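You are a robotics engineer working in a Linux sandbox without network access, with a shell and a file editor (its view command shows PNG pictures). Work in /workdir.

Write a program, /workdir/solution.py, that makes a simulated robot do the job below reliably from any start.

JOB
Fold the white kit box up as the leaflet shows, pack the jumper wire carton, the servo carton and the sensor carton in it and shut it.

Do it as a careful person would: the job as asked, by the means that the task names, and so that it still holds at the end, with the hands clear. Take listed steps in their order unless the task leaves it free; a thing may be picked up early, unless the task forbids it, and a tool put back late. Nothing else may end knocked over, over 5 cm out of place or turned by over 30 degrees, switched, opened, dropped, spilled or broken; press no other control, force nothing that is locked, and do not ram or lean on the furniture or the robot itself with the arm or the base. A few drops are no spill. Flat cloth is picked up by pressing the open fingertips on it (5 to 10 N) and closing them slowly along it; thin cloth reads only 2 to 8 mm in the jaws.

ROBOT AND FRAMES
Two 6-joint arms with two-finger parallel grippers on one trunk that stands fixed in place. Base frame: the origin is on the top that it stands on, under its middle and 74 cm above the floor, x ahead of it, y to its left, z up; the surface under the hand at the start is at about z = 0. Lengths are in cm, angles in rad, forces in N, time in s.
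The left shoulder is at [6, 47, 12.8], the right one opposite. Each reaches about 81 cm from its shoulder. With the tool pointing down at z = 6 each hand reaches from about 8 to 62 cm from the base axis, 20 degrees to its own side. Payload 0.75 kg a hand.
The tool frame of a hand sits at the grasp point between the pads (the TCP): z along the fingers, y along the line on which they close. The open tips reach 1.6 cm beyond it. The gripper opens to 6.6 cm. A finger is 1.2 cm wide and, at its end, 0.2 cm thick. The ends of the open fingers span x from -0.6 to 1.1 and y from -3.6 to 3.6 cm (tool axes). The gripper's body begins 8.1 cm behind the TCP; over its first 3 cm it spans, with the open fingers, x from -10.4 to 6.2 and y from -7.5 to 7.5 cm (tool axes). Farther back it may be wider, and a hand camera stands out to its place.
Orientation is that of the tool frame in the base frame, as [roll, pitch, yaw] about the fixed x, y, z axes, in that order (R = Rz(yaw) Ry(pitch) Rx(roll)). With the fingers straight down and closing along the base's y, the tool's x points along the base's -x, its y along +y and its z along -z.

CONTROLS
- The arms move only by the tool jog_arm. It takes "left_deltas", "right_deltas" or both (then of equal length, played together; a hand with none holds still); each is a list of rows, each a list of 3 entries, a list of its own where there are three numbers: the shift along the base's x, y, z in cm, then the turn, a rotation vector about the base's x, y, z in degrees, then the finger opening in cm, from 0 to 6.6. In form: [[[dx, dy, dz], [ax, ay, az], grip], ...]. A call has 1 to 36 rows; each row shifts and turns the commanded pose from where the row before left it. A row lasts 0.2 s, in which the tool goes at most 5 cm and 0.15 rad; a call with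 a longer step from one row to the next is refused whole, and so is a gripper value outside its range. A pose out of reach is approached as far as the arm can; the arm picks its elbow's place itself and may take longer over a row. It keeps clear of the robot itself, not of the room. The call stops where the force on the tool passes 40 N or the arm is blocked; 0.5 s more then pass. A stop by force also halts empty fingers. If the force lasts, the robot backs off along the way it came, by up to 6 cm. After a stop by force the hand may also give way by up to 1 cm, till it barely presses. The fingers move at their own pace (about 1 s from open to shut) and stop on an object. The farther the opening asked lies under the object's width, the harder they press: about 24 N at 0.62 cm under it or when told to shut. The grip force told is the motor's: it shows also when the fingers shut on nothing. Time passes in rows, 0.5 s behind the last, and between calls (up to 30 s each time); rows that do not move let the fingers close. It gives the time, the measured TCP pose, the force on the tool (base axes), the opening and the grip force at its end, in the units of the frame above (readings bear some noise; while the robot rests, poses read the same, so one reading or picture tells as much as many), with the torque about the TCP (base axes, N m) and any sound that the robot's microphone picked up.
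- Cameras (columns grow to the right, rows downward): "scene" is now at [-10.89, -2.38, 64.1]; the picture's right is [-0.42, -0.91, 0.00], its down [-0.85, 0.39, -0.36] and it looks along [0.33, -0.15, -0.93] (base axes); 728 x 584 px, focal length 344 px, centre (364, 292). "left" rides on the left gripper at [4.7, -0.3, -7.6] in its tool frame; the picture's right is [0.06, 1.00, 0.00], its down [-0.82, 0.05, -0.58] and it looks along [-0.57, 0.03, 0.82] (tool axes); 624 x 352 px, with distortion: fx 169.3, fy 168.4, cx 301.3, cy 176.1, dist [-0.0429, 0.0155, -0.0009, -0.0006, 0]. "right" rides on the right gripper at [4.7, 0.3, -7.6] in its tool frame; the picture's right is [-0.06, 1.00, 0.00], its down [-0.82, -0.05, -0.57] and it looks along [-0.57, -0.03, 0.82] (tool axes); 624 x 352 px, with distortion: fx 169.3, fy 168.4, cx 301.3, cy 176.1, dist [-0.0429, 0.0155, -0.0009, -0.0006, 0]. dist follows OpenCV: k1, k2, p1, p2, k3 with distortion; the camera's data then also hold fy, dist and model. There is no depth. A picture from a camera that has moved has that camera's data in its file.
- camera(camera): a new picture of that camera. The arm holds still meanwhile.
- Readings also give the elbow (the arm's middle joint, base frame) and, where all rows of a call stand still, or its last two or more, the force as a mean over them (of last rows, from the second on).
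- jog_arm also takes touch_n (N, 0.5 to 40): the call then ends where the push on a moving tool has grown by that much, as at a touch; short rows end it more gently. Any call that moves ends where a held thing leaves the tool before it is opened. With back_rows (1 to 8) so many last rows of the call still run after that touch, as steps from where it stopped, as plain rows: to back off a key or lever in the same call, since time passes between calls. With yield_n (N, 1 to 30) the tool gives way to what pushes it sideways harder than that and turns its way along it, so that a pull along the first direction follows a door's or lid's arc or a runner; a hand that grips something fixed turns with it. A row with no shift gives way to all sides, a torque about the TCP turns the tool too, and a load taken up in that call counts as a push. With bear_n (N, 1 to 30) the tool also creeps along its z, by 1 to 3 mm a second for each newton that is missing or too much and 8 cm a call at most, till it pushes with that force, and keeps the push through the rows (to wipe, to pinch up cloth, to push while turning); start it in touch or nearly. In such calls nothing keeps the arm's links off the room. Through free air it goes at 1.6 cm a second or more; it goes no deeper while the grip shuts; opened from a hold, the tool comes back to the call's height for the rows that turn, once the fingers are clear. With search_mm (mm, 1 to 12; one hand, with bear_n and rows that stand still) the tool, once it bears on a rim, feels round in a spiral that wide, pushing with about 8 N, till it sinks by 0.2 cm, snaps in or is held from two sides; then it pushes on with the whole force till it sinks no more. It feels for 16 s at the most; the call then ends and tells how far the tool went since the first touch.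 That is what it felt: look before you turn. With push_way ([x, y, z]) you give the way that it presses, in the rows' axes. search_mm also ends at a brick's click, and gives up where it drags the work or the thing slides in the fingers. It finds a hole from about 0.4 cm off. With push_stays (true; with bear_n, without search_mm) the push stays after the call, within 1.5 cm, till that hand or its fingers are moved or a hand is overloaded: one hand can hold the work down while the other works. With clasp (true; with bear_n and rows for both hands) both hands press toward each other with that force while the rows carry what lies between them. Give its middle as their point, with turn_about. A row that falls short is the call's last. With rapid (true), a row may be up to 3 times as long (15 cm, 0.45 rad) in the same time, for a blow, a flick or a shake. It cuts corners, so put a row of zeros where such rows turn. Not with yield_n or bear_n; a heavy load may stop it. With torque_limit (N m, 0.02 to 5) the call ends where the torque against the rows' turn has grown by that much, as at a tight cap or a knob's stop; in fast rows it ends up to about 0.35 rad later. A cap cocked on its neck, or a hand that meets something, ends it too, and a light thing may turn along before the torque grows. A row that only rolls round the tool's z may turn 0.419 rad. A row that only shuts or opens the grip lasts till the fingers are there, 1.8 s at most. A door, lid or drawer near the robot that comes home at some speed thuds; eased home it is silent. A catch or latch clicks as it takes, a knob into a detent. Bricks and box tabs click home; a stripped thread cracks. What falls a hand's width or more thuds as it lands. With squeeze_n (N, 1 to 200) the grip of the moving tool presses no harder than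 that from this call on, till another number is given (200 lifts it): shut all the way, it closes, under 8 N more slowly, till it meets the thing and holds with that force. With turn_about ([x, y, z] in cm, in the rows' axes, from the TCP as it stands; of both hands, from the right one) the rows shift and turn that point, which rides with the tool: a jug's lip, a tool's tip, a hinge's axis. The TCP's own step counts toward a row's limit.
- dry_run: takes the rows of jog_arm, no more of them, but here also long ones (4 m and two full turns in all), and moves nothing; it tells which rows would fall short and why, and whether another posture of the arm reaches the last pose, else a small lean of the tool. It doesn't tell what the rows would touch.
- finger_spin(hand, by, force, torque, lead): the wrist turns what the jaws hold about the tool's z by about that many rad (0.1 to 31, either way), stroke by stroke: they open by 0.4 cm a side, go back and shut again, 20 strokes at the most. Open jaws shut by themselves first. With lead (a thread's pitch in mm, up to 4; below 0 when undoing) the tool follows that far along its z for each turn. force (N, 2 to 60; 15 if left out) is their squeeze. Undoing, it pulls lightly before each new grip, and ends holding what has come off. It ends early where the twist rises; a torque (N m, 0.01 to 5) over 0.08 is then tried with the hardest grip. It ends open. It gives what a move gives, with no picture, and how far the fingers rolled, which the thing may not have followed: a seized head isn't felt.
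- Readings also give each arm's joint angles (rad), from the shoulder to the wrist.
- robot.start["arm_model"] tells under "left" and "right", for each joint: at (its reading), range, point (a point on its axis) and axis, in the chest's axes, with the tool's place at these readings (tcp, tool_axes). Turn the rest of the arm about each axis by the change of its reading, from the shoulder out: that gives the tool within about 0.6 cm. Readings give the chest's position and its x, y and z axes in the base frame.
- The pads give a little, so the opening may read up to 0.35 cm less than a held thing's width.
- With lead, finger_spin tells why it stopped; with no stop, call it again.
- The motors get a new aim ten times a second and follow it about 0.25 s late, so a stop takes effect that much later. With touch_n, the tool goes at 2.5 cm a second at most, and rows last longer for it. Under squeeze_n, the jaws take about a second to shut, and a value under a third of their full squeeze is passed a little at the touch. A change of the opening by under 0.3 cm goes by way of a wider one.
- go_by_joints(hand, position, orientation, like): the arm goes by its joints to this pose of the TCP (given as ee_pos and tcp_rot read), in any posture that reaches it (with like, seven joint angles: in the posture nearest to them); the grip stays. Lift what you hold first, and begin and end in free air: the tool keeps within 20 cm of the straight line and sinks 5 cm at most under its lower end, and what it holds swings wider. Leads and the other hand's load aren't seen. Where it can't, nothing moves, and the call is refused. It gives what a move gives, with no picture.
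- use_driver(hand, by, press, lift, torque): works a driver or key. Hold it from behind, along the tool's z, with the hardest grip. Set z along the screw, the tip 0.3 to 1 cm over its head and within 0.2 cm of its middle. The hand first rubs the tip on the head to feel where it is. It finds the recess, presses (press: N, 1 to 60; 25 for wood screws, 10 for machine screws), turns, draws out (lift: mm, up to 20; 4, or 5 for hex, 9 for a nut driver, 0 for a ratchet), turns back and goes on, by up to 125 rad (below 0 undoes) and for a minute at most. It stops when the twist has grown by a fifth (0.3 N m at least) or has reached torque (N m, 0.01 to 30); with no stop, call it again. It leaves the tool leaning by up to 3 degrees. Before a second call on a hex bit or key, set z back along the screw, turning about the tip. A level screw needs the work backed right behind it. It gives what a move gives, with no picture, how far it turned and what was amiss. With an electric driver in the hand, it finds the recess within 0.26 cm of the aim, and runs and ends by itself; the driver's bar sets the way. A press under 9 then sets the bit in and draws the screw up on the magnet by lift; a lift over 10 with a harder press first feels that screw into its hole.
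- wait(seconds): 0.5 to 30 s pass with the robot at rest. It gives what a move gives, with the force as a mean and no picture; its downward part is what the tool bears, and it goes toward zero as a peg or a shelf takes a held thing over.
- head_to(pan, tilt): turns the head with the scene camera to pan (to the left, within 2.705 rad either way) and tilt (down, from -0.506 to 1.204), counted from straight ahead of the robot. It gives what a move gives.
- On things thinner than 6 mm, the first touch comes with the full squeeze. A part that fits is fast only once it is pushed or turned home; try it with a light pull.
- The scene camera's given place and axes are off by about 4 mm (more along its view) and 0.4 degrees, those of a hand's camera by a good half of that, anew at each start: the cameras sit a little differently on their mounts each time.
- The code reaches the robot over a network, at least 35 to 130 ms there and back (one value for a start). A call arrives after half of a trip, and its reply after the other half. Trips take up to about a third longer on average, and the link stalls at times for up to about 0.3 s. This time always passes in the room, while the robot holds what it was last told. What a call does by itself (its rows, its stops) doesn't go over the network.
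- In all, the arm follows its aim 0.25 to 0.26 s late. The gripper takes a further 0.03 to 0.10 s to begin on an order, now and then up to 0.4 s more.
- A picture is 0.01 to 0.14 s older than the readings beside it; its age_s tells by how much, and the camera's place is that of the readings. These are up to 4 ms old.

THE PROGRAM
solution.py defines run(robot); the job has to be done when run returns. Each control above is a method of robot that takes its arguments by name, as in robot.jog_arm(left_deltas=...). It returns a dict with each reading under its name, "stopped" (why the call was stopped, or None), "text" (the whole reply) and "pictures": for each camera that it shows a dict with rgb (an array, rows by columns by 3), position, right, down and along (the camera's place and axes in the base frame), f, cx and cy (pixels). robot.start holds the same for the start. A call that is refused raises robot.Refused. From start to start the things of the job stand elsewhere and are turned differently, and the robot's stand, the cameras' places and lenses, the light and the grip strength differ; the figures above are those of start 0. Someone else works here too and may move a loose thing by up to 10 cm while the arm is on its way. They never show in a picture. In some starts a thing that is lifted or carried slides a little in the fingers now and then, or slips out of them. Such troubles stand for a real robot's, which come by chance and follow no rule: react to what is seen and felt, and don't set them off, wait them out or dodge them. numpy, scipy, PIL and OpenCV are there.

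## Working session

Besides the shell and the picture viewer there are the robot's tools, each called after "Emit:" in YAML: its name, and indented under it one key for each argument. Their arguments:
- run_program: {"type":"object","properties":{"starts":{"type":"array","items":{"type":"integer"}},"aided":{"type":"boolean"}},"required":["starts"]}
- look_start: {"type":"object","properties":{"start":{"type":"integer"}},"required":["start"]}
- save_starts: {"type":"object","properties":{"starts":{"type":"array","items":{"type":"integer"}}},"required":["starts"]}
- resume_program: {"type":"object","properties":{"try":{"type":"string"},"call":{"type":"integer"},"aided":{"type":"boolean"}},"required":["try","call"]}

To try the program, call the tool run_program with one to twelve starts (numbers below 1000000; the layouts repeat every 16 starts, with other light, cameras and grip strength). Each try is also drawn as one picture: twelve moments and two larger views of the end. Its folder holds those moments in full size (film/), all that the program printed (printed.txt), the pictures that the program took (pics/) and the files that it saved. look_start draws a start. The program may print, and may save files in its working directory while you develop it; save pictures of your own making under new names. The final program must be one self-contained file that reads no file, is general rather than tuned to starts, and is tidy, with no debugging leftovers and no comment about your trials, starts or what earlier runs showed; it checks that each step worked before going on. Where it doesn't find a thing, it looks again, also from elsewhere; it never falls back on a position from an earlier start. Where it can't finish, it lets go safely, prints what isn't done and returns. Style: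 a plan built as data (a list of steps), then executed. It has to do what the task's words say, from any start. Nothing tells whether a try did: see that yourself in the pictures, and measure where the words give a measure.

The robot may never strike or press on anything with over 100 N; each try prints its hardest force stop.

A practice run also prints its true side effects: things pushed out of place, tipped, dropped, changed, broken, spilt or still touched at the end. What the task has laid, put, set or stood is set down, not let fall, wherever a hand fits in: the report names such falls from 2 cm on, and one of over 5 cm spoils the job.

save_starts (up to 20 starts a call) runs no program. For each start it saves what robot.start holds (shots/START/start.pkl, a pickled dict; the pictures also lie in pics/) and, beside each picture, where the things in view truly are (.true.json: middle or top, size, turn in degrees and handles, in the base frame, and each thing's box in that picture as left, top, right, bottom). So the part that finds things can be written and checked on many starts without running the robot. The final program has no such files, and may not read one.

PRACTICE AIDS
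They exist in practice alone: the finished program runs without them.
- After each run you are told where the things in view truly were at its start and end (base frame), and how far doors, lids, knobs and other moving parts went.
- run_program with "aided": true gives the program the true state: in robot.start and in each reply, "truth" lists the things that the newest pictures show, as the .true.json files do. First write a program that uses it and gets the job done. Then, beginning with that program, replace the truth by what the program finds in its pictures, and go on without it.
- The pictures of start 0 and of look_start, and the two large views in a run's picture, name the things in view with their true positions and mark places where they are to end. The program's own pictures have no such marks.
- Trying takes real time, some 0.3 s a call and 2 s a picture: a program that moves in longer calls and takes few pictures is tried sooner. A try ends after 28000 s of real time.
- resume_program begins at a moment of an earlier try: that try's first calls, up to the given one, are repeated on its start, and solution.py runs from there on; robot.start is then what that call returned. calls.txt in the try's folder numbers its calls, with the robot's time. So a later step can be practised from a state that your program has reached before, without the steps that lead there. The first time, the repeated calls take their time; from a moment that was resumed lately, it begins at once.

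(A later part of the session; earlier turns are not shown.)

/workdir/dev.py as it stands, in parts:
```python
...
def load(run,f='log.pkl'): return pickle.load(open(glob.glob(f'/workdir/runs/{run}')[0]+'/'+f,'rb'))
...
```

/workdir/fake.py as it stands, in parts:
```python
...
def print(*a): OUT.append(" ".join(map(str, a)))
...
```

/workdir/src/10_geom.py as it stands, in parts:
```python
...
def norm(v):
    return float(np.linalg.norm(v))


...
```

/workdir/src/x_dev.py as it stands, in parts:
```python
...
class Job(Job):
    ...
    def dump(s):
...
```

```bash
cd /workdir && cat st.py; python3 st.py 073 | tail -3;  python3 st.py 072 | tail -3; for s in 49 50 54 58; do echo "-- $s"; awk '/^== the flap/{p=1} /^== the lid/{p=0} p' runs/074_start$s/out.txt | grep -E "^==|pressed|scooped" | cut -c1-130; done
```

```text
import glob,re,sys,collections
S=collections.defaultdict(list)
for f in sorted(sum([glob.glob(f'runs/{r}*/out.txt') for r in sys.argv[1:]],[])):
    cur=None
    for l in open(f):
        if l.startswith('== '):
            cur=re.match(r'== the (.*?) worth',l).group(1); S[cur].append(0)
        if ' pressed ' in l: S[cur][-1]+=1
for k,v in S.items():
    if sum(v): print(k,''.join(map(str,v)))
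near wing 12211155111220
far wing 121211211121
flap 311111111112141111
near wing 122125211112
far wing 111111111114
flap 2121111111311
-- 49
== the flap worth=2.3 hinge=[ 4.   30.04  0.15] yaw=180 lean=26 hand=right
#420 1107s pressed (19.2,5.7,175.0,t0)   |r [ 3.92 34.23 -0.01] F=[-4 20  4] g=6.61 |l [ 3.92 23.69  0.59] F=[ 4  5 20] g=0.00
#425 1116s scooped (19.2,5.8,175.0,t0)  
#430 1122s pressed (19.3,6.0,175.0,t0)   |r [ 3.85 34.09  0.  ] F=[-4 18  3] g=6.62 |l [ 3.88 23.87  0.61] F=[ 2 -1 20] g=0.00
#435 1131s scooped (19.3,6.3,175.0,t0)  
#440 1137s pressed (19.3,6.5,175.0,t0)   |r [ 3.88 34.03  0.06] F=[-5 18  2] g=6.61 |l [ 3.82 24.32  0.61] F=[ 1  1 19] g=0.00
#445 1146s scooped (19.4,6.9,175.0,t0)  
#450 1152s pressed (19.4,6.9,175.0,t0)   |r [ 3.88 34.22  0.04] F=[-5 19  1] g=6.60 |l [ 3.8  24.96  0.61] F=[ 0 -1 19] g=0.00
== the flap worth=2.3 hinge=[ 0.   30.04  0.15] yaw=180 lean=26 hand=right
#473 1201s pressed (21.5,5.4,-179.0,t0)   |r [-0.14 34.01 -0.01] F=[-4 14  2] g=6.60 |l [-0.25 23.71  0.61] F=[ 0 -6 20] g=0.00
#478 1210s scooped (21.5,5.7,-179.0,t0)  
#483 1216s pressed (21.5,5.9,-179.0,t0)   |r [-0.21 34.01  0.03] F=[-4 14  2] g=6.60 |l [-0.33 24.32  0.58] F=[ 0 -3 20] g=0.00
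#488 1225s scooped (21.5,6.1,-179.0,t0)  
#493 1231s pressed (21.5,6.4,-179.0,t0)   |r [-0.17 33.98  0.02] F=[-5 16  1] g=6.60 |l [-0.36 24.77  0.6 ] F=[ 0 -3 20] g=0.00
== the flap worth=2.3 hinge=[ 0.   30.04  0.15] yaw=180 lean=26 hand=right
#516 1280s pressed (21.7,10.7,-179.0,t0)   |r [-0.04 34.23  0.02] F=[-5 16  2] g=6.60 |l [-0.14 23.66  0.61] F=[ 0 -5 17] g=0.01
#521 1289s scooped (21.7,10.9,-179.0,t0)  
#526 1295s pressed (21.7,11.2,-179.0,t0)   |r [-0.18 34.02  0.  ] F=[-4 16  3] g=6.61 |l [-0.2  23.92  0.6 ] F=[ 1 -2 19] g=0.01
#531 1304s scooped (21.8,11.5,-179.0,t0)  
#536 1310s pressed (21.8,11.6,-179.0,t0)   |r [-0.14 34.08  0.06] F=[-5 17  2] g=6.59 |l [-0.14 24.45  0.6 ] F=[ 0 -2 18] g=0.01
#541 1319s scooped (21.9,12.0,-180.0,t0)  
#546 1325s pressed (21.9,12.0,-180.0,t0)   |r [-0.06 34.2   0.01] F=[-4 17  3] g=6.61 |l [-0.1  25.01  0.6 ] F=[ 1 -2 18] g=0.01
== the flap worth=2.3 hinge=[ 4.   30.04  0.15] yaw=180 lean=26 hand=right
#561 1357s pressed (21.9,12.1,-180.0,t0)   |r [ 3.74 34.2   0.  ] F=[-5 15  4] g=6.61 |l [ 3.92 23.79  0.58] F=[ 0 -3 19] g=0.01
#566 1366s scooped (21.9,12.3,-180.0,t0)  
#571 1372s pressed (21.9,12.4,-180.0,t0)   |r [ 3.87 34.11 -0.02] F=[-6 20  5] g=6.61 |l [ 3.85 24.02  0.6 ] F=[ 2  0 19] g=0.01
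#576 1381s scooped (21.9,12.7,-180.0,t0)  
#581 1387s pressed (21.9,12.9,-180.0,t0)   |r [ 3.87 34.05 -0.01] F=[-3 17  4] g=6.60 |l [ 3.85 24.42  0.59] F=[ 0  0 18] g=0.01
#586 1396s scooped (22.0,13.3,180.0,t0)  
#591 1403s pressed (22.0,13.3,180.0,t0)   |r [ 3.75 34.19 -0.02] F=[-3 18  6] g=6.61 |l [ 3.9  25.    0.58] F=[ 0 -2 18] g=0.01
== the flap worth=2.3 hinge=[ 0.   30.04  0.15] yaw=180 lean=26 hand=right
#614 1450s pressed (22.4,17.5,-180.0,t0)   |r [-0.31 34.22 -0.02] F=[-2 18  2] g=6.61 |l [ 0.02 23.84  0.6 ] F=[ 0 -3 17] g=0.01
#619 1459s scooped (22.4,17.6,-180.0,t0)  
#624 1465s pressed (22.4,17.6,-180.0,t0)   |r [-0.34 34.14 -0.  ] F=[-3 15  6] g=6.60 |l [ 0.07 23.96  0.62] F=[ 0 -2 16] g=0.01
#629 1474s scooped (22.4,17.8,-180.0,t0)  
#634 1480s pressed (22.5,17.9,-180.0,t0)   |r [-0.32 34.09 -0.  ] F=[-4 20  4] g=6.59 |l [ 0.06 24.24  0.63] F=[-1 -3 17] g=0.01
#639 1489s scooped (22.5,18.2,180.0,t0)  
#644 1495s pressed (22.5,18.2,180.0,t0)   |r [-0.27 34.19 -0.01] F=[-3 16  4] g=6.59 |l [ 0.06 24.65  0.62] F=[ 0 -3 16] g=0.01
#649 1504s scooped (22.5,18.3,180.0,t0)  
#654 1510s pressed (22.5,18.3,180.0,t0)   |r [-0.31 34.18 -0.01] F=[-5 20  3] g=6.59 |l [ 0.06 24.71  0.62] F=[ 0 -2 17] g=0.01
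#659 1518s scooped (22.6,18.6,180.0,t0)  
== the flap worth=2.3 hinge=[ 0.   30.04  0.15] yaw=180 lean=26 hand=right
#676 1553s pressed (22.6,18.6,180.0,t0)   |r [-0.09 34.21 -0.01] F=[-2 15  2] g=6.60 |l [ 0.   23.94  0.61] F=[ 0 -3 21] g=0.01
#681 1562s scooped (22.6,18.6,180.0,t0) P=93 
-- 50
== the flap worth=2.3 hinge=[ 4.   30.04  0.15] yaw=180 lean=26 hand=left
#371 1020s pressed (17.0,-3.9,-1.0,t0)   |l [ 3.95 33.9   0.08] F=[-5 16  2] g=6.60 |r [ 3.69 23.73  0.55] F=[ 0 -2 18] g=0.00
#376 1029s scooped (17.1,-4.2,0.0,t0)  
#381 1035s pressed (17.1,-4.3,0.0,t0)   |l [ 3.91 34.04  0.03] F=[-6 17  2] g=6.60 |r [ 3.63 24.4   0.56] F=[ 0 -1 19] g=0.00
#386 1044s scooped (17.1,-4.6,-1.0,t0)  
#391 1050s pressed (17.0,-5.1,-1.0,t0)   |l [ 3.87 33.76  0.02] F=[-5 17  3] g=6.60 |r [ 3.62 24.86  0.55] F=[ 0  0 17] g=0.00
== the flap worth=2.3 hinge=[ 4.   30.04  0.15] yaw=180 lean=26 hand=left
#414 1098s pressed (17.0,-9.2,0.0,t0)   |l [ 4.01 34.09  0.02] F=[-4 18  3] g=6.62 |r [ 4.09 23.71  0.56] F=[ 0 -2 20] g=0.00
#419 1106s scooped (17.0,-9.9,-1.0,t0) P=83 
-- 54
== the flap worth=2.3 hinge=[ 4.   30.04  0.15] yaw=180 lean=26 hand=left
#339 931s pressed (20.6,-2.8,4.0,t0)   |l [ 3.73 34.13 -0.01] F=[-9 23  7] g=6.61 |r [ 3.69 23.68  0.59] F=[ 0 -1 19] g=0.00
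#344 940s scooped (20.6,-3.1,4.0,t0)  
#349 946s pressed (20.6,-3.2,4.0,t0)   |l [ 3.83 34.09 -0.  ] F=[-6 17  3] g=6.63 |r [ 3.57 24.15  0.58] F=[ 0 -2 19] g=0.00
#354 955s scooped (20.7,-3.6,4.0,t0) P=4 
#359 961s pressed (20.7,-3.7,4.0,t0)   |l [ 3.81 34.03  0.  ] F=[-4 21 14] g=6.59 |r [ 3.53 24.69  0.55] F=[ 1 -1 18] g=0.00
== the flap worth=2.3 hinge=[ 4.   30.04  0.15] yaw=180 lean=26 hand=left
#381 1007s pressed (22.9,-5.8,-3.0,t0)   |l [ 3.84 34.07  0.01] F=[-6 18 11] g=6.58 |r [ 3.73 23.86  0.57] F=[-3 -8 18] g=0.01
#386 1016s scooped (23.0,-6.2,-2.0,t0) P=87 
-- 58
== the flap worth=2.3 hinge=[ 4.   30.04  0.15] yaw=180 lean=26 hand=right
#443 1129s pressed (18.9,1.9,177.0,t0)   |r [ 3.93 34.14 -0.03] F=[-8 20  9] g=6.60 |l [ 3.77 23.78  0.67] F=[-1 -5 17] g=0.00
#448 1138s scooped (18.9,2.3,177.0,t0)  
#453 1144s pressed (18.9,2.6,177.0,t0)   |r [ 3.97 33.96  0.03] F=[-6 16  3] g=6.59 |l [ 3.69 24.22  0.67] F=[-1 -1 18] g=0.00
#458 1154s scooped (19.0,2.9,177.0,t0) P=2 
#463 1160s pressed (19.0,3.2,176.0,t0)   |r [ 3.86 33.91  0.03] F=[-7 17  2] g=6.59 |l [ 3.68 24.85  0.68] F=[ 0  0 17] g=0.00
== the flap worth=2.3 hinge=[ 0.   30.04  0.15] yaw=180 lean=26 hand=right
#487 1208s pressed (20.9,5.1,-177.0,t0)   |r [-0.06 34.25 -0.01] F=[-8 23 13] g=6.65 |l [ 0.02 23.65  0.7 ] F=[ 0 -2 19] g=0.02
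#492 1217s scooped (21.0,5.4,-178.0,t0) P=90 
```

```bash
cd /workdir && for s in 32 33 36 39 42 43 46; do echo "-- $s"; awk '/^== the flap/{p=1} /^== the lid/{p=0} p' runs/073_start$s/out.txt | grep -E "^==|pressed|scooped|^Trouble" | cut -c1-130; done; sed -n '/def move/,/def call/p' src/40_rig.py | head -120
```

```text
-- 32
== the flap worth=1.6 hinge=[ 4.   30.04  0.15] yaw=180 lean=26 hand=left
#401 1054s pressed (21.4,-6.1,3.0,t0)   |l [ 3.83 34.24 -0.04] F=[-5 19  0] g=6.61 |r [ 3.89 20.92  0.58] F=[ 1 -5 23] g=0.00
#406 1063s scooped (21.4,-6.1,3.0,t0)  
#411 1069s pressed (21.4,-6.1,3.0,t0)   |l [ 3.85 34.22 -0.04] F=[-2 19  4] g=6.63 |r [ 3.88 20.9   0.58] F=[ 1 -4 23] g=0.00
#416 1078s scooped (21.4,-6.1,3.0,t0)  
#421 1084s pressed (21.4,-6.1,3.0,t0)   |l [ 3.92 34.21 -0.03] F=[-7 25  8] g=6.62 |r [ 3.9  20.9   0.57] F=[ 1 -4 22] g=0.00
Trouble with the flap: a move was stopped (stopped in row 14 (left hand): the force on the tool passed its limit at 43 N (the read
== the flap worth=1.8 hinge=[ 0.   30.04  0.15] yaw=180 lean=26 hand=left
#445 1126s pressed (21.4,-6.5,3.0,t0)   |l [-0.11 34.   -0.01] F=[-5 20  4] g=6.60 |r [-0.2  20.92  0.6 ] F=[ 2 -3 20] g=0.00
#450 1135s scooped (21.4,-6.5,3.0,t0) P=97 
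-- 33
== the flap worth=1.6 hinge=[ 4.   30.04  0.15] yaw=180 lean=26 hand=right
#498 1242s pressed (16.8,2.6,-178.0,t0)   |r [ 3.93 34.17 -0.02] F=[-4 16  3] g=6.60 |l [ 4.12 20.89  0.65] F=[-1 -7 19] g=0.00
Trouble with the flap: a move was stopped (stopped in row 15 (right hand): the force on the tool passed its limit at 45 N (the rea
== the flap worth=1.8 hinge=[ 0.   30.04  0.15] yaw=180 lean=26 hand=right
#529 1297s pressed (16.7,7.3,-177.0,t0)   |r [-0.1  33.78  0.12] F=[-5 14  4] g=6.59 |l [-0.03 21.06  0.65] F=[ 1 -3 19] g=0.00
#534 1306s scooped (16.7,7.3,-177.0,t0) P=98 
-- 36
== the flap worth=1.6 hinge=[ 4.   30.04  0.15] yaw=180 lean=26 hand=right
#452 1189s pressed (17.9,4.8,179.0,t0)   |r [ 3.79 34.21 -0.02] F=[-7 23  5] g=6.62 |l [ 4.17 20.86  0.63] F=[ 2 -5 22] g=0.00
#457 1198s scooped (17.9,4.8,179.0,t0) P=97 
-- 39
== the flap worth=1.6 hinge=[ 4.   30.04  0.15] yaw=180 lean=26 hand=left
#358 975s pressed (19.7,-5.1,3.0,t0)   |l [ 3.87 34.37 -0.03] F=[-4 21  4] g=6.62 |r [ 3.99 21.    0.62] F=[ 1 -7 22] g=0.00
#363 984s scooped (19.7,-5.1,3.0,t0) P=99 
-- 42
== the flap worth=1.6 hinge=[ 4.   30.04  0.15] yaw=180 lean=26 hand=right
#378 1032s pressed (18.6,5.7,177.0,t0)   |r [ 3.84 34.22  0.04] F=[-6 22  1] g=6.59 |l [ 4.09 20.82  0.71] F=[ -1 -10  20] g=0.00
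#383 1041s scooped (18.6,5.6,177.0,t0)  
#388 1047s pressed (18.6,5.6,177.0,t0)   |r [ 3.96 34.21 -0.02] F=[-6 25  3] g=6.61 |l [ 4.12 20.86  0.7 ] F=[ 0 -7 20] g=0.00
#393 1056s scooped (18.6,5.6,176.0,t0) P=97 
-- 43
== the flap worth=1.8 hinge=[ 0.   30.04  0.15] yaw=180 lean=26 hand=right
#345 930s pressed (19.7,5.7,-179.0,t0)   |r [-0.2  34.22 -0.05] F=[-5 19  8] g=6.58 |l [-0.13 20.91  0.54] F=[ 0 -6 18] g=0.00
#350 939s scooped (19.8,5.7,-179.0,t0) P=96 
-- 46
== the flap worth=1.6 hinge=[ 4.   30.04  0.15] yaw=180 lean=26 hand=right
#386 1010s pressed (16.3,4.7,-177.0,t0)   |r [ 4.02 34.21  0.05] F=[-6 22  5] g=6.62 |l [ 3.92 21.12  0.68] F=[ 1 -1 20] g=0.01
Trouble with the flap: a move was stopped (stopped in row 15 (right hand): the force on the tool passed its limit at 44 N (the rea
== the flap worth=1.8 hinge=[ 0.   30.04  0.15] yaw=180 lean=26 hand=right
#411 1051s pressed (16.1,5.4,-176.0,t0)   |r [-0.06 33.87  0.04] F=[-7 19  6] g=6.61 |l [ 0.1  21.04  0.63] F=[ 3  1 22] g=0.01
#416 1060s scooped (16.1,5.4,-176.0,t0) P=97 
    def move(self, paths, step=3.0, push=None, lead=1.0, free=True, **options):
        """Takes each hand through its poses, so many cm a row, with the tips pushing as told for that hand."""
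        plans = {}
        for hand, arm in self.arms.items():
            path = trace(self.pose(hand), list(paths.get(hand, [])), step)
            if path and min(spare(joints(hand, pose.p, pose.R)) for pose in path) < -0.03:
                raise Trouble(f"the {hand} hand can't reach where it has to go")
            plans[hand] = arm.plan(path, self.belief.errors(hand), (push or {}).get(hand, np.zeros(3)), lead)
        count, first = max(map(len, plans.values())), 0
        while first < count:
            rows, last = {hand: [] for hand in HANDS}, min(count, first + 34)
            for k in range(first, first + 36):
                wanted = {hand: plan[min(k, last - 1, len(plan) - 1)] for hand, plan in plans.items()}
                if k >= last and all(norm(wanted[h].p - self.arms[h].aim.p) < 1e-3 for h in HANDS):
                    break
                for hand, arm in self.arms.items():
                    rows[hand].append(arm.row(wanted[hand]))
            moving = {hand + "_deltas": rows[hand] for hand in HANDS if hand in paths or np.any(rows[hand][0][0])}
            cut = self.jog(**moving, **options)
            first = min(first + cut - 1, count - 1) if cut else last
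        for hand in paths:
            if free and not self.arms[hand].push.any():
                self.arms[hand].learn()

    def jog(self, **arguments):
        """Plays rows. If card that springs out of the fingers cuts them short, gives the number of that row."""
        reply = self.call("jog_arm", **arguments)
        stopped = reply["stopped"]
        for hand, arm in self.arms.items():
            arm.known &= f"{hand} hand out of reach" not in reply["text"]
        if not stopped:
            return 0
        for arm in self.arms.values():
            arm.stopped()
        if "left the tool" in stopped and not self.load:
            return int(re.search(r"\d+", stopped).group())
        for arm in self.arms.values():
            arm.way, arm.push = np.zeros(6), np.zeros(3)
        raise Trouble(f"a move was stopped ({stopped})")

    def anchor(self, hand):
        """Sets the arm's command outright, in free air, so that it is known."""
        arm = self.arms[hand]
        p, R = arm.command(arm.q, np.zeros(6), np.zeros(3))[:2]
        self.call("go_by_joints", hand=hand, position=p.tolist(),
                  orientation=Rotation.from_matrix(R).as_euler("xyz").tolist())
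        arm.aim, arm.way, arm.known = Pose(p, R, arm.aim.grip), np.zeros(6), True
        arm.lost(0.04, 0.05)

    def bear(self, hand, extra):
        """Lets a hand that rests on something push by so much more."""
        arm = self.arms[hand]
        links = chain(hand, arm.q)
        q = joints(hand, arm.aim.p, arm.aim.R) + extra @ levers(links, tip_of(links)) / STIFFNESS
        arm.push = arm.push + extra
        self.jog(**{hand + "_deltas": [arm.row(Pose(*chain(hand, q)[:2], arm.aim.grip))]})

    def view(self, camera):
        picture = self.call("camera", camera=camera)["pictures"][camera]
        return self.belief.view(camera, picture, self.arms.get(camera))
```

```bash
cd /workdir && cat > st3.py <<'E'
import glob,re,sys,collections,numpy as np
S=collections.defaultdict(list)
for r in sys.argv[1:]:
  for f in sorted(glob.glob(f'runs/{r}*/out.txt')):
    cur=None
    for l in open(f):
        if l.startswith('== '):
            cur=re.match(r'== the (.*?) worth',l).group(1); k=0; hand=re.search(r'hand=(\w)',l); 
        m=re.match(r'#\d+ \d+s (pressed|scooped) \(([-\d.]+),([-\d.]+),([-\d.]+),t\d+\)(.*)',l)
        if not m: continue
        p=np.array([float(m.group(i)) for i in (2,3)])
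        if m.group(1)=='pressed':
            p0=p; k+=1; v=[np.array(x.split(),float) for x in re.findall(r'\[([-\d. e]+)\]',l)]
        else:
            key={'near side':'S','far side':'S','near wing':'W','far wing':'W','flap':'P','front wall':'F'}[cur]
            ok=any(float(x)>40 for x in re.findall(key+r'[lr]?=(\d+)',m.group(5)))
            S[r,cur].append((ok,np.linalg.norm(p-p0),k,f[-10:-8],p0,v))
for (r,k),v in sorted(S.items(),key=lambda a:a[0][::-1]):
    a=[x for x in v if x[0]]; b=[x for x in v if not x[0]]
    print(r,k,'ok %d slide %.2f | fail %d slide %.2f'%(len(a),np.mean([x[1] for x in a]),len(b),np.mean([x[1] for x in b] or [0])))
import pickle; pickle.dump(dict(S),open('scoops.pkl','wb'))
E
python3 st3.py 072 073 074; python3 -c "
import pickle,numpy as np
np.set_printoptions(precision=2,suppress=True)
S=pickle.load(open('scoops.pkl','rb'))
for x in S['074','near wing']: print(int(x[0]),'%.1f'%x[1],x[2],x[3],x[4],*x[5])
"
```

```text
072 far side ok 13 slide 2.58 | fail 7 slide 0.26
073 far side ok 12 slide 0.05 | fail 3 slide 0.03
074 far side ok 13 slide 0.41 | fail 14 slide 2.02
072 far wing ok 11 slide 0.05 | fail 4 slide 0.36
073 far wing ok 12 slide 0.03 | fail 4 slide 0.06
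074 far wing ok 9 slide 0.03 | fail 3 slide 0.17
072 flap ok 10 slide 0.00 | fail 4 slide 0.02
073 flap ok 12 slide 0.02 | fail 6 slide 0.02
074 flap ok 9 slide 0.27 | fail 39 slide 0.43
072 front wall ok 12 slide 0.02 | fail 7 slide 0.03
073 front wall ok 12 slide 0.02 | fail 12 slide 0.01
074 front wall ok 10 slide 0.02 | fail 1 slide 0.00
072 near side ok 14 slide 0.54 | fail 2 slide 0.00
073 near side ok 14 slide 0.25 | fail 2 slide 0.10
074 near side ok 20 slide 0.44 | fail 3 slide 0.03
072 near wing ok 11 slide 0.01 | fail 10 slide 0.09
073 near wing ok 13 slide 0.37 | fail 13 slide 0.04
074 near wing ok 9 slide 0.00 | fail 22 slide 0.01
0 0.0 1 49 [19.1  4.6] [-12.71  22.58  -0.05] [-15.  13.   4.] [ 2.15 22.34  0.61] [ 8.  6. 18.]
1 0.0 2 49 [19.1  4.6] [-12.58  22.65  -0.04] [-17.   8.   7.] [ 2.21 22.37  0.62] [ 7.  3. 18.]
1 0.0 1 50 [17. -1.] [-12.74  22.79  -0.01] [-13.   4.   3.] [ 2.34 22.41  0.58] [ 8.  7. 22.]
0 0.1 1 51 [18.1 -4.7] [-12.73  22.49  -0.01] [-16.  11.   5.] [ 2.04 22.33  0.73] [ 6. -1. 21.]
1 0.0 2 51 [18.1 -4.6] [-12.63  22.53  -0.01] [-16.  -1.   2.] [ 2.09 22.41  0.72] [ 6. -1. 20.]
0 0.0 1 52 [20.2  5.6] [-12.74  22.54   0.03] [-17.  13.   7.] [ 2.23 22.38  0.68] [ 7.  4. 21.]
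1 0.0 2 52 [20.2  5.6] [-12.67  22.57   0.03] [-16.  16.   6.] [ 2.26 22.36  0.68] [ 6.  2. 21.]
1 0.0 1 54 [20.8 -2.4] [-12.79  22.47  -0.04] [-18.  -6.  -1.] [ 1.98 22.24  0.61] [ 8.  4. 21.]
0 0.0 1 57 [ 22.  -27.5] [-12.47  18.36  -0.01] [-15.  -6.   1.] [ 2.35 18.71  0.61] [ 6.  2. 20.]
0 0.0 2 57 [ 22.  -27.5] [-12.49  18.4   -0.  ] [-16.  -6.   9.] [ 2.31 18.78  0.61] [ 6.  3. 20.]
0 0.0 3 57 [ 21.9 -27.5] [-12.42  18.3    0.03] [-16.  -7.   5.] [ 2.31 18.78  0.61] [ 6.  2. 20.]
0 0.0 4 57 [ 21.9 -27.5] [-12.54  18.46  -0.01] [-15.  -7.   7.] [ 2.26 18.72  0.6 ] [ 6.  2. 20.]
0 0.0 5 57 [ 21.9 -27.5] [-12.54  18.45   0.01] [-18.  -7.   5.] [ 2.25 18.75  0.6 ] [ 6.  2. 20.]
0 0.0 1 57 [ 21.9 -27.4] [-12.48  18.4    0.  ] [-16.  -8.   4.] [ 2.28 18.71  0.62] [ 8.  4. 23.]
0 0.0 2 57 [ 21.8 -27.4] [-12.56  18.5   -0.02] [-18.  -6.   4.] [ 2.27 18.76  0.63] [ 8.  4. 22.]
0 0.0 3 57 [ 21.8 -27.4] [-12.48  18.32  -0.  ] [-19.  -5.   3.] [ 2.25 18.77  0.62] [ 8.  4. 23.]
0 0.0 4 57 [ 21.8 -27.4] [-12.44  18.26   0.02] [-15. -10.   2.] [ 2.22 18.73  0.63] [ 7.  4. 22.]
0 0.0 5 57 [ 21.8 -27.4] [-12.58  18.54  -0.  ] [-21.  -7.   7.] [ 2.23 18.74  0.63] [ 5.  3. 22.]
0 0.0 1 57 [ 25.8 -27.2] [-12.53  18.47   0.02] [-18. -10.   4.] [ 3.33 18.6   0.57] [ 6.  2. 23.]
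0 0.0 2 57 [ 25.8 -27.2] [-12.59  18.53   0.01] [-20. -11.   2.] [ 3.34 18.64  0.57] [ 5.  1. 23.]
0 0.0 3 57 [ 25.8 -27.2] [-12.57  18.51   0.03] [-20.  -9.   6.] [ 3.34 18.63  0.57] [ 6.  1. 24.]
1 0.0 4 57 [ 25.8 -27.2] [-12.64  18.61   0.  ] [-20. -11.   2.] [ 3.33 18.65  0.57] [ 6.  0. 24.]
1 0.0 1 58 [19.   1.6] [-12.73  22.37  -0.02] [-14.   0.   5.] [ 2.1  22.08  0.7 ] [  2. -10.  20.]
0 0.1 1 61 [18.2 -4.8] [-12.78  22.47  -0.1 ] [-16.  -6.   1.] [ 2.28 22.18  0.53] [ 4.  1. 22.]
1 0.0 2 61 [18.2 -4.9] [-12.68  22.48  -0.07] [-17.  -5.   0.] [ 2.35 22.2   0.53] [ 5.  1. 22.]
0 0.0 1 63 [ 28.6 -27.8] [-12.69  22.57  -0.04] [-19.  18.   1.] [ 2.19 22.29  0.72] [ 6.  2. 20.]
0 0.0 2 63 [ 28.6 -27.8] [-12.66  22.6   -0.02] [-15.   2.   8.] [ 2.2  22.31  0.72] [ 6.  1. 20.]
0 0.0 3 63 [ 28.6 -27.8] [-12.68  22.64  -0.01] [-20.  14.   4.] [ 2.19 22.28  0.71] [ 5.  1. 21.]
0 0.0 4 63 [ 28.6 -27.8] [-12.7   22.77  -0.03] [-18.  18.   2.] [ 2.18 22.3   0.71] [ 6.  1. 22.]
0 0.0 5 63 [ 28.6 -27.8] [-12.71  22.7   -0.04] [-23.  19.   2.] [ 2.17 22.31  0.71] [ 5.  2. 22.]
1 0.0 1 63 [ 28.6 -27.8] [-12.67  22.84  -0.04] [-19.  23.   3.] [ 2.27 22.38  0.73] [ 8.  4. 20.]
```

```bash
cd /workdir && sed -n 1,60p src/15_box.py; sed -n 1,105p src/40_rig.py
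```

```text
# ---------------------------------------------------------------- the box

HALF = 0.15  # half the card's thickness
Panel = namedtuple("Panel", "parent at axis outline")


def mirrored(outline):
    return [(-x, y) for x, y in outline[::-1]]


def die_cut():
    """The flat blank, x to the right and y toward the lid. Each panel hangs on its parent by a crease."""
    def across(parent, y, way, half):
        return Panel(parent, vec(0, y, 0), way * X, half + mirrored(half))

    cut = {
        "floor": across(None, 0, 1, [(9.15, -8.65), (9.15, 8.65)]),
        "front": across("floor", -8.65, -1, [(9.15, -13.76), (9.15, -8.65)]),
        "top": across("front", -13.76, -1, [(8.85, -14.45), (8.85, -13.76)]),
        "inner": across("top", -14.45, -1, [(3.35, -19.25), (3.35, -19.5), (6.7, -19.5), (6.7, -19.25),
                                            (8.55, -19.25), (8.85, -14.45)]),
        "back": across("floor", 8.65, 1, [(9.15, 8.65), (9.15, 13.74)]),
        "lid": across("back", 13.74, 1, [(8.7, 13.74), (8.7, 30.04)]),
        "flap": across("lid", 30.04, 1, [(8.2, 30.04), (7.0, 34.26)]),
    }
    for s, flip in ((1, list), (-1, mirrored)):
        side = named("side", s)
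        cut[side] = Panel("floor", 9.15 * s * X, -s * Y,
                          flip([(9.15, -8.31), (14.26, -8.31), (14.26, 8.31), (9.15, 8.31)]))
        cut[named("front ear", s)] = Panel(side, -8.31 * Y, -X, flip(
            [(9.4, -14.2), (13.1, -14.2), (14.05, -12.5), (14.05, -8.31), (9.4, -8.31)]))
        cut[named("back ear", s)] = Panel(side, 8.31 * Y, X, flip(
            [(9.4, 8.31), (14.05, 8.31), (14.05, 12.3), (13.1, 14.05), (9.4, 14.05)]))
        cut[named("wing", s)] = Panel("lid", 8.7 * s * X, -s * Y, flip(
            [(8.7, 14.4), (9.9, 15.0), (10.9, 15.9), (11.85, 17.3), (12.75, 19.1), (12.75, 27.8), (8.7, 29.4)]))
    return cut


def named(part, s):
    return ("right " if s > 0 else "left ") + part


def lineage(name):
    return [name] + lineage(PANELS[name].parent) if name else []


def rim_points(step=0.4):
    """Points along the panels' edges: panel's number, place and outward direction."""
    rows = []
    for i, panel in enumerate(PANELS.values()):
        corners = np.array([(x, y, 0) for x, y in panel.outline])
        for a, b in zip(corners, np.roll(corners, -1, 0)):
            n = int(norm(b - a) / step)
            rows += [(i, a + (b - a) * (k + 0.5) / n, np.cross(unit(b - a), Z)) for k in range(n * (n > 1))]
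    return [np.array(column) for column in zip(*rows)]


PANELS = die_cut()
NAMES = list(PANELS)

# ---------------------------------------------------------------- moving the arms

TIP = vec(0.3, 0, 1.63)  # the middle between the fingertips, in the tool's axes
OPEN = 6.6
STIFFNESS = vec(165, 250, 400, 45, 120, 20) * 100  # N cm for each rad


def tip_of(pose):
    return pose.p + pose.R @ TIP


def between(a, b, share):
    """The pose so far along the way on which the fingertips go straight."""
    R = rotmat(share * rotvec(b.R @ a.R.T)) @ a.R
    return Pose(tip_of(a) + share * (tip_of(b) - tip_of(a)) - R @ TIP, R, b.grip)


def trace(start, poses, step):
    """The path through the poses as one pose for each row."""
    out = []
    for a, b in zip([start] + poses, poses):
        angle = norm(rotvec(b.R @ a.R.T))
        n = max(1, math.ceil(max(norm(tip_of(b) - tip_of(a)) / step, angle / min(0.11, 0.1 * step)) - 0.01))
        out += [between(a, b, (k + 1) / n) for k in range(n)]
    return out


class Arm:
    """One arm's command and readings. Its soft joints trail and sag; that is learned and given in advance."""

    def __init__(self, hand, reading):
        self.hand = hand
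        self.read(reading)
        self.aim = Pose(*read_pose(reading, hand), min(OPEN, max(0.0, self.gap)))
        self.way, self.push, self.known = np.zeros(6), np.zeros(3), False
        # For each joint the trail and the sag for each 40 cm of lever, then the error of the command as kept here.
        self.servo = np.r_[vec(0.2, 0.85, 0.48, 0.2, 0.27, 0.24, 0, -1, -0.3, -0.8, -0.4, 0) * DEG, np.zeros(6)]
        self.P = np.diag(np.r_[vec(0.05, 0.25, 0.1, 0.05, 0.05, 0.05, 0, 0.2, 0.15, 0.3, 0.3, 0) * DEG, np.zeros(6)] ** 2)
        self.lost(0.6, 0.5)

    def read(self, reading):
        self.q = joints(self.hand, *read_pose(reading, self.hand))
        self.gap = float(reading[self.hand + "_finger_gap"])
        self.force = np.array(reading[self.hand + "_ft_force"], float)

    def lost(self, cm, degrees):
        """Notes that the command is known only so well."""
        self.servo[12:], self.P[12:], self.P[:, 12:] = 0, 0, 0
        self.P[12:, 12:] = np.diag(([cm] * 3 + [degrees * DEG] * 3)) ** 2

    def stopped(self):
        """After a stop the command is where the tool was; unless it leans on something, it has sagged since."""
        links = chain(self.hand, self.q)
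        sag = self.servo[6:12] * levers(links, links.p)[2] / 40
        sunk = np.sign(sag) * np.maximum(np.abs(sag) - self.servo[:6] / 2, 0) * (self.push[2] > -5)
        self.aim, self.known = Pose(*chain(self.hand, self.q - sunk)[:2], self.aim.grip), False

    def command(self, q, way, push):
        """The pose to ask for, so that joints which turn this way come to rest at q and the tips push so."""
        links = chain(self.hand, q)
        torque = push @ levers(links, tip_of(links))
        lead = self.servo[:6] * way - self.servo[6:12] * levers(links, links.p)[2] / 40 + torque / STIFFNESS
        return chain(self.hand, q + lead)

    def plan(self, path, errors, push, lead):
        """The commands for a path of true poses, a row each; an empty path lets the joints rest.
        The push and the share of the trail that is given in advance may be lists, spread over the path."""
        if not path:
            if self.push.any() or not self.way.any():
                return [self.aim]
            self.way = np.zeros(6)
            return [Pose(*self.command(self.q, self.way, self.push)[:2], self.aim.grip)]
        self.begun, at, out, pushes, leads = self.q, self.q, [], np.reshape(push, (-1, 3)), np.ravel(lead)
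        for k, pose in enumerate(path):
            q = joints(self.hand, pose.p, pose.R) - errors
            self.way = np.clip(self.way + (q - at) / (0.07 * DEG), -1, 1)
            force = pushes[k * len(pushes) // len(path)]
            force = force + (self.push - force) * max(0, 1 - (k + 1) / min(3, len(path)))
            out.append(Pose(*self.command(q, self.way * leads[k * len(leads) // len(path)], force)[:2], pose.grip))
            at = q
        self.push = force
        return out

    def row(self, pose):
        """The row toward this command, cut to what one row may do."""
        shift, spin = pose.p - self.aim.p, rotvec(pose.R @ self.aim.R.T)
        share = min(1, 4.9 / max(norm(shift), 1e-9), 0.148 / max(norm(spin), 1e-9))
        self.aim = Pose(self.aim.p + share * shift, rotmat(share * spin) @ self.aim.R, pose.grip)
        return [(share * shift).tolist(), (share * spin / DEG).tolist(), float(pose.grip)]

    def learn(self):
        """Corrects trail, sag and command by where a free move came to rest."""
        links = chain(self.hand, self.q)
        lever = levers(links, links.p)
        H = np.c_[np.diag(-self.way), np.diag(lever[2] / 40), np.linalg.inv(np.vstack([lever, links.axes.T]))]
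        miss = self.q - joints(self.hand, self.aim.p, self.aim.R) - H @ self.servo
        sure = (np.abs(self.way) > 0.99) & ((self.q - self.begun) * self.way > 0.3 * DEG)
        scatter = np.diag(np.r_[np.zeros(12), [0.11] * 3, [0.2 * DEG] * 3] ** 2)
        spread = H @ (self.P + scatter) @ H.T + np.diag((0.1 * DEG + np.where(sure, 0, self.servo[:6])) ** 2)
        surprise = miss @ np.linalg.solve(spread, miss)
        self.known &= surprise < 60
        if surprise < 25:
            gain = self.P @ H.T @ np.linalg.inv(spread)
            self.servo += gain @ miss
```

```bash
cd /workdir
awk '/^== the front wall/{p=1} p' runs/074_start60/out.txt | grep -vE "find|leads" | cut -c1-165 | head -64
```

```text
== the front wall worth=2.5 yaw=0 hand=left
   look#174 r 42/173 bad=0.03 d=[-0.   0.1  0.2] err(-0.39,0.06,-0.1) 
   look#182 l 75/141 bad=0.01 d=[-0.1  0.1  0. ] err(-0.59,0.02,-0.1) 
   touch [ 0.06 -0.61 -0.23]
#184 545s pressed (17.7,-9.9,-175.0,t0)   |l [  0.03 -19.2   -0.02] F=[ -2 -20   9] g=6.59 |r [0.12 4.88 0.45] F=[ 2  2 20] g=0.01
#187 552s ajar (17.7,-9.9,-175.0,t0) F=3 T=20 
   look#189 l 42/228 bad=0.00 d=[-0.  -0.1 -0.2] err(-0.62,-0.12,-0.2) 
#189 558s scooped (17.7,-9.9,-175.0,t0) F=88 T=63 I=10 
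   look#196 s 318/430 bad=0.01 d=[-0.  -0.1 -0. ] err(-0.47,0.02,-0.3) 
#196 579s located (17.5,-10.1,-175.0,t0) F=37 T=30 I=0 
plan the inner wall room 1.7 move [0. 0. 0.] legs []
== the inner wall worth=2.4 yaw=0 hand=left
   look#198 r 31/189 bad=0.02 d=[-0.   0.   0.2] err(-0.50,0.06,-0.1) 
   strayed? 0.43 0.43
   look#204 l 70/257 bad=0.15 d=[-0.1  0.  -0.4] err(-0.59,-0.01,-0.4) 
#205 600s [38. 32.  0.  4. 25.] (17.5,-10.0,-175.0,t0) F=40  |l [ -0.06 -14.6    7.69] F=[ -1 -12  -2] g=4.40
#206 603s [70 55 12  4 25] (17.5,-10.0,-175.0,t0) F=83 T=40 I=2  |l [-0.06 -7.39  8.27] F=[ -1 -15  -2] g=5.77
#207 605s [86. 80. 15.  4. 25.] (17.5,-10.0,-175.0,t0) F=90 T=74 I=9  |l [-0.09 -4.48  5.87] F=[ -1 -15   4] g=5.77
#208 606s [86. 95. 25.  4. 25.] (17.5,-10.0,-175.0,t0) F=87 T=95  |l [-0.09 -4.73  4.65] F=[1 5 8] g=4.72
   ! 607.5 ['stopped in row 3 (left hand): the held thing left the tool; the commanded pose is now the measured one']
#210 608s [86. 95. 48.  3. 17.] (17.5,-10.0,-175.0,t0) T=96 I=28  |l [-0.11 -5.63  3.77] F=[ 0 -3  2] g=3.45
   ! 609.8 ['stopped in row 4 (left hand): the held thing left the tool; the commanded pose is now the measured one']
   ! 611.0 ['stopped in row 1 (left hand): the held thing left the tool; the commanded pose is now the measured one']
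#213 612s [86. 92. 62.  3.  6.] (17.5,-10.0,-175.0,t0) I=32  |l [-0.13 -6.08  3.8 ] F=[  0 -14   5] g=2.80
#215 616s shut (17.5,-10.1,-175.0,t0) F=89 I=64  |l [-0.06 -7.65  2.02] F=[ 2 24 -2] g=2.09
#216 617s rock -4 (17.5,-10.1,-175.0,t0) T=94 I=66  |l [-0.05 -7.69  2.16] F=[ 2 25  0] g=1.94
#217 618s rock 7 (17.5,-10.1,-175.0,t0)   |l [-0.07 -7.77  2.38] F=[ -1 -14   3] g=2.01
#218 620s rock -6 (17.5,-10.1,-175.0,t0) T=91 I=71  |l [-0.08 -7.81  2.55] F=[ 1 17  5] g=1.69
#219 621s rock 10 (17.5,-10.1,-175.0,t0) T=85 I=77  |l [-0.08 -7.8   2.66] F=[  0 -16   5] g=1.84
#220 623s rock -8 (17.5,-10.1,-175.0,t0) T=73 I=100  |l [-0.1  -8.03  2.71] F=[ 1 13  5] g=1.23
#221 625s rock 12 (17.5,-10.1,-175.0,t0) F=90 T=70 I=102 fr=92  |l [-0.1  -8.08  2.66] F=[ -2 -22   6] g=1.42
#222 626s rock -10 (17.5,-10.1,-175.0,t0) I=109 fr=90  |l [-0.07 -8.01  2.51] F=[ 1 18  5] g=1.10
#223 628s rock 12 (17.5,-10.1,-175.0,t0) T=69  |l [-0.09 -8.23  2.42] F=[ -2 -24   3] g=1.15
#224 630s rock -12 (17.5,-10.1,-175.0,t0)   |l [-0.09 -7.99  2.23] F=[ 2 21  0] g=1.24
#225 632s rock 12 (17.5,-10.1,-175.0,t0)   |l [-0.09 -8.24  2.2 ] F=[ -1 -27   2] g=1.21
   others [0.58, 0.58, 0.45, 0.58]
   look#235 s 340/434 bad=0.01 d=[ 0.1 -0.2  0.1] err(-0.43,-0.03,-0.4) F+4 T+5 I-8
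#235 654s located (17.4,-10.2,-175.0,t0) F=52 T=56 I=62 
plan the inner wall room 2.4 move [ 2.  2. -7.] legs [2]
   look#237 r 120/317 bad=0.01 d=[-0.3  0.   0.2] err(-0.70,-0.02,-0.2) F+4 T+5 I-8
#238 666s pinched (17.3,-10.3,-175.0,t0)   |r [ 9.17 -0.11  3.04] F=[ 2 -2  7] g=0.18
#239 667s carried (19.5,-8.5,178.0,t0)   |r [11.49 -0.53  3.05] F=[-8 10  1] g=0.18
   look#242 s 347/435 bad=0.02 d=[ 0.1 -0.2 -0. ] err(-0.41,0.05,-0.4) F+4 T+5 I-7
#242 674s located (19.5,-8.5,178.0,t0)  
plan the inner wall room 2.4 move [0. 0. 0.] legs []
== the inner wall worth=2.4 yaw=0 hand=left
   look#244 r 21/235 bad=0.03 d=[-0.   0.   0.3] err(-0.41,0.07,-0.1) F+4 T+5 I-7
   strayed? 0.46 0.46
   look#252 l 141/239 bad=0.00 d=[-0.1  0.2 -0.4] err(-0.48,0.26,-0.5) F+4 T+5 I-7
#253 696s [56. 61. 55.  4. 25.] (19.5,-8.5,178.0,t0)   |l [-0.06 -7.41  5.93] F=[ -6 -14   2] g=4.43
#254 698s [70 55 12  4 25] (19.5,-8.5,178.0,t0)   |l [-0.11 -7.32  8.37] F=[ 0 -1 -8] g=5.85
#255 700s [86. 80. 15.  4. 25.] (19.5,-8.5,178.0,t0) F=77 T=61 I=59  |l [-0.15 -4.11  7.99] F=[ -8 -16  19] g=5.75
#256 702s [86. 95. 25.  4. 25.] (19.5,-8.5,178.0,t0) F=91 T=68  |l [-0.19 -4.03  7.62] F=[-6 -6 32] g=4.48
#257 704s [86. 95. 48.  3. 17.] (19.5,-8.5,178.0,t0) T=71  |l [-0.18 -4.94  6.6 ] F=[ -7 -17  26] g=3.20
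#258 706s [86. 92. 62.  3.  6.] (19.5,-8.5,178.0,t0) F=88 T=67  |l [-0.15 -5.48  5.87] F=[ -6 -16  22] g=2.76
   ! 709.6 ['stopped in row 6 (left hand): the force on the tool passed its limit at 45 N (the readings are from after the ']
Trouble with the inner wall: a move was stopped (stopped in row 6 (left hand): the force on the tool passed its limit at 45 N (the readings are from after the stop);
#260 710s trouble (19.5,-8.5,178.0,t0) T=74 I=56  |l [-0.1  -6.41  5.35] F=[-1 -2  5] g=3.50 |r [0.07 5.18 0.57] F=[1 4 3] g=0.00
   look#270 s 354/432 bad=0.02 d=[ 0.1 -0.3 -0.1] err(-0.37,-0.03,-0.6) I+3
#270 731s located (19.5,-8.5,178.0,t0) F=52 T=57 
plan the inner wall room 2.4 move [0. 0. 0.] legs []
== the inner wall worth=2.4 yaw=0 hand=left
   look#272 r 23/161 bad=0.03 d=[ 0.  0. -0.] err(-0.35,-0.00,-0.6) I+3
   strayed? 0.47 0.47
```

```bash
cd /workdir && for s in 49 52 58 50; do echo "-- $s"; awk '/^== the inner wall/{p=1} /^plan the jumper/{p=0} p' runs/074_start$s/out.txt | grep -E "^#|!|look" | sed -E 's/ \([-0-9.,t]+\) / /; s/; the commanded.*//' | cut -c1-110 | tail -n +2 | head -15; done; grep -h "\[86. 92. 62" runs/07[234]*/out.txt | wc -l
```

```text
-- 49
   look#273 l 82/244 bad=0.10 d=[-0.   0.1  0. ] err(-0.39,0.25,0.1) 
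#274 765s [38. 32.  0.  4. 25.] F=39  |l [ -0.11 -14.5    7.5 ] F=[ -5 -12  -1] g=4.41
#275 768s [70 55 12  4 25] I=4 T=43 F=80  |l [ 0.01 -7.28  8.27] F=[ -5 -13  -2] g=5.79
#276 770s [86. 80. 15.  4. 25.] I=11 T=73 F=90  |l [ 0.06 -4.56  5.81] F=[ -5 -14   4] g=5.79
#277 772s [86. 95. 25.  4. 25.] Sl=90 T=96 F=87  |l [ 0.06 -4.85  4.41] F=[2 5 9] g=4.73
   ! 773.1 ['stopped in row 3 (left hand): the held thing left the tool
   ! 774.3 ['stopped in row 1 (left hand): the held thing left the tool
#280 775s [86. 95. 48.  3. 17.] I=21  |l [-0.01 -5.43  4.02] F=[-1 -2  4] g=3.40
   ! 777.4 ['stopped in row 4 (left hand): the held thing left the tool
#282 778s [86. 92. 62.  3.  6.] I=34  |l [-0.1  -5.91  3.7 ] F=[-3 -7  2] g=2.85
#284 782s shut I=101 T=72 F=89  |l [-0.18 -7.98  1.74] F=[ 6 20  0] g=1.36
#285 784s rock -4 I=110  |l [-0.19 -8.12  1.7 ] F=[ 5 22  1] g=0.88
   ! 784.7 ['heard: click, click']
#286 785s rock 7 I=101 T=80  |l [-0.23 -8.17  1.82] F=[ -6 -20   0] g=0.93
   look#296 s 367/505 bad=0.01 d=[ 0.  -0.   0.4] err(-0.27,0.32,0.4) I-4 T+5
-- 52
   look#230 l 76/257 bad=0.09 d=[-0.1  0.1  0. ] err(-0.12,0.03,-0.4) 
#231 678s [39. 31.  0.  4. 25.] F=40  |l [  0.06 -14.5    7.5 ] F=[ -6 -11  -1] g=4.41
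#232 681s [70 55 12  4 25] T=41 F=82  |l [ 0.17 -7.4   8.23] F=[ -5 -14  -1] g=5.76
#233 683s [86. 80. 15.  4. 25.] I=8 T=73 F=90  |l [ 0.34 -4.48  5.98] F=[-3 -9  5] g=5.76
#234 684s [86. 95. 25.  4. 25.] Sl=90 I=11 T=95 F=87  |l [ 0.31 -4.8   4.61] F=[3 5 8] g=4.70
   ! 685.8 ['stopped in row 3 (left hand): the held thing left the tool
   ! 687.0 ['stopped in row 1 (left hand): the held thing left the tool
#237 688s [86. 95. 48.  3. 17.] I=23 T=97  |l [ 0.04 -5.64  4.06] F=[ -5 -11   3] g=3.40
   ! 689.7 ['stopped in row 4 (left hand): the held thing left the tool
#239 690s [86. 92. 62.  3.  6.] I=28  |l [ 0.06 -5.97  3.98] F=[-3 -6  6] g=2.78
#241 694s shut I=108 T=68 F=90  |l [ 0.01 -8.02  1.94] F=[ 4 14  1] g=1.10
#242 696s rock -4 I=111  |l [ 0.05 -8.08  1.89] F=[ 7 20  2] g=0.90
   ! 697.1 ['heard: click, click']
#243 697s rock 7 I=100 T=80  |l [ 0.05 -8.14  1.83] F=[ -7 -22   0] g=0.91
   look#253 s 337/535 bad=0.01 d=[ 0.2 -0.3 -0.1] err(0.21,0.00,-0.5) I-4 T+5
-- 58
   look#310 l 98/259 bad=0.06 d=[0.1 0.  0.2] err(0.89,0.08,0.9) 
#311 809s [37. 32.  0.  4. 25.] F=41  |l [ -0.12 -14.61   7.64] F=[ -4 -10  -1] g=4.38
#312 812s [70 55 12  4 25] F=85 T=41 I=2  |l [ 0.03 -7.25  8.25] F=[ -4 -13  -1] g=5.77
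#313 814s [86. 80. 15.  4. 25.] F=90 T=76 I=9  |l [ 0.17 -4.47  5.81] F=[ -4 -13   3] g=5.77
#314 815s [86. 95. 25.  4. 25.] Sl=90 T=97 I=11  |l [ 0.15 -4.81  4.35] F=[3 5 9] g=4.68
   ! 816.8 ['stopped in row 3 (left hand): the held thing left the tool
   ! 818.0 ['stopped in row 1 (left hand): the held thing left the tool
#317 819s [86. 95. 48.  3. 17.] I=28  |l [ 0.12 -5.63  3.68] F=[-1 -8  1] g=3.45
   ! 820.5 ['stopped in row 4 (left hand): the held thing left the tool
   ! 821.6 ['stopped in row 1 (left hand): the held thing left the tool
#320 822s [86. 92. 62.  3.  6.] F=88 I=42  |l [ 0.08 -6.28  3.44] F=[-2 -7  2] g=2.78
#322 826s shut F=90 T=73 I=97  |l [ 0.19 -8.03  1.82] F=[ 2 11  2] g=1.54
#323 827s rock -4 T=70 I=110  |l [ 0.2  -8.33  1.79] F=[ 3 15  4] g=0.86
   ! 828.5 ['heard: click, click']
#324 828s rock 7 T=81 I=100  |l [ 0.19 -8.39  1.89] F=[ -4 -19   0] g=0.87
-- 50
   look#243 r 100/246 bad=0.23 d=[ 0.  -0.  -0.2] err(0.08,-0.04,-0.2) 
#244 711s [39. 32.  0.  4. 25.] F=42  |r [ -0.13 -14.22   7.71] F=[ -4 -10  -3] g=4.41
#245 714s [70 55 12  4 25] F=84 T=39  |r [-0.06 -7.2   8.3 ] F=[ -3 -12  -2] g=5.78
#246 716s [86. 80. 15.  4. 25.] F=90 T=76 I=10  |r [-0.04 -4.41  5.69] F=[ -2 -12   4] g=5.78
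#247 717s [86. 95. 25.  4. 25.] F=88 T=97 I=12  |r [-0.01 -4.73  4.26] F=[2 2 9] g=4.70
#248 719s [86. 95. 48.  3. 17.] I=32  |r [-0.07 -5.58  3.39] F=[ 0 -6  3] g=3.52
   ! 720.3 ['stopped in row 4 (right hand): the held thing left the tool
#250 721s [86. 92. 62.  3.  6.] I=40  |r [-0.09 -5.94  3.16] F=[-1 -2  3] g=2.87
#252 725s shut F=90 T=69 I=108  |r [-0.13 -8.16  1.69] F=[ 2  8 -3] g=1.12
#253 726s rock -4 I=112  |r [-0.12 -8.21  1.64] F=[ 2 11  2] g=0.86
   ! 727.2 ['heard: click, click']
#254 727s rock 7 T=80 I=100  |r [-0.12 -8.28  1.65] F=[ -3 -17   0] g=0.90
   look#263 s 428/447 bad=0.00 d=[-0.1  0.2  0.2] err(0.09,-0.14,1.1) T+5 I-4
#263 748s located  
38
```

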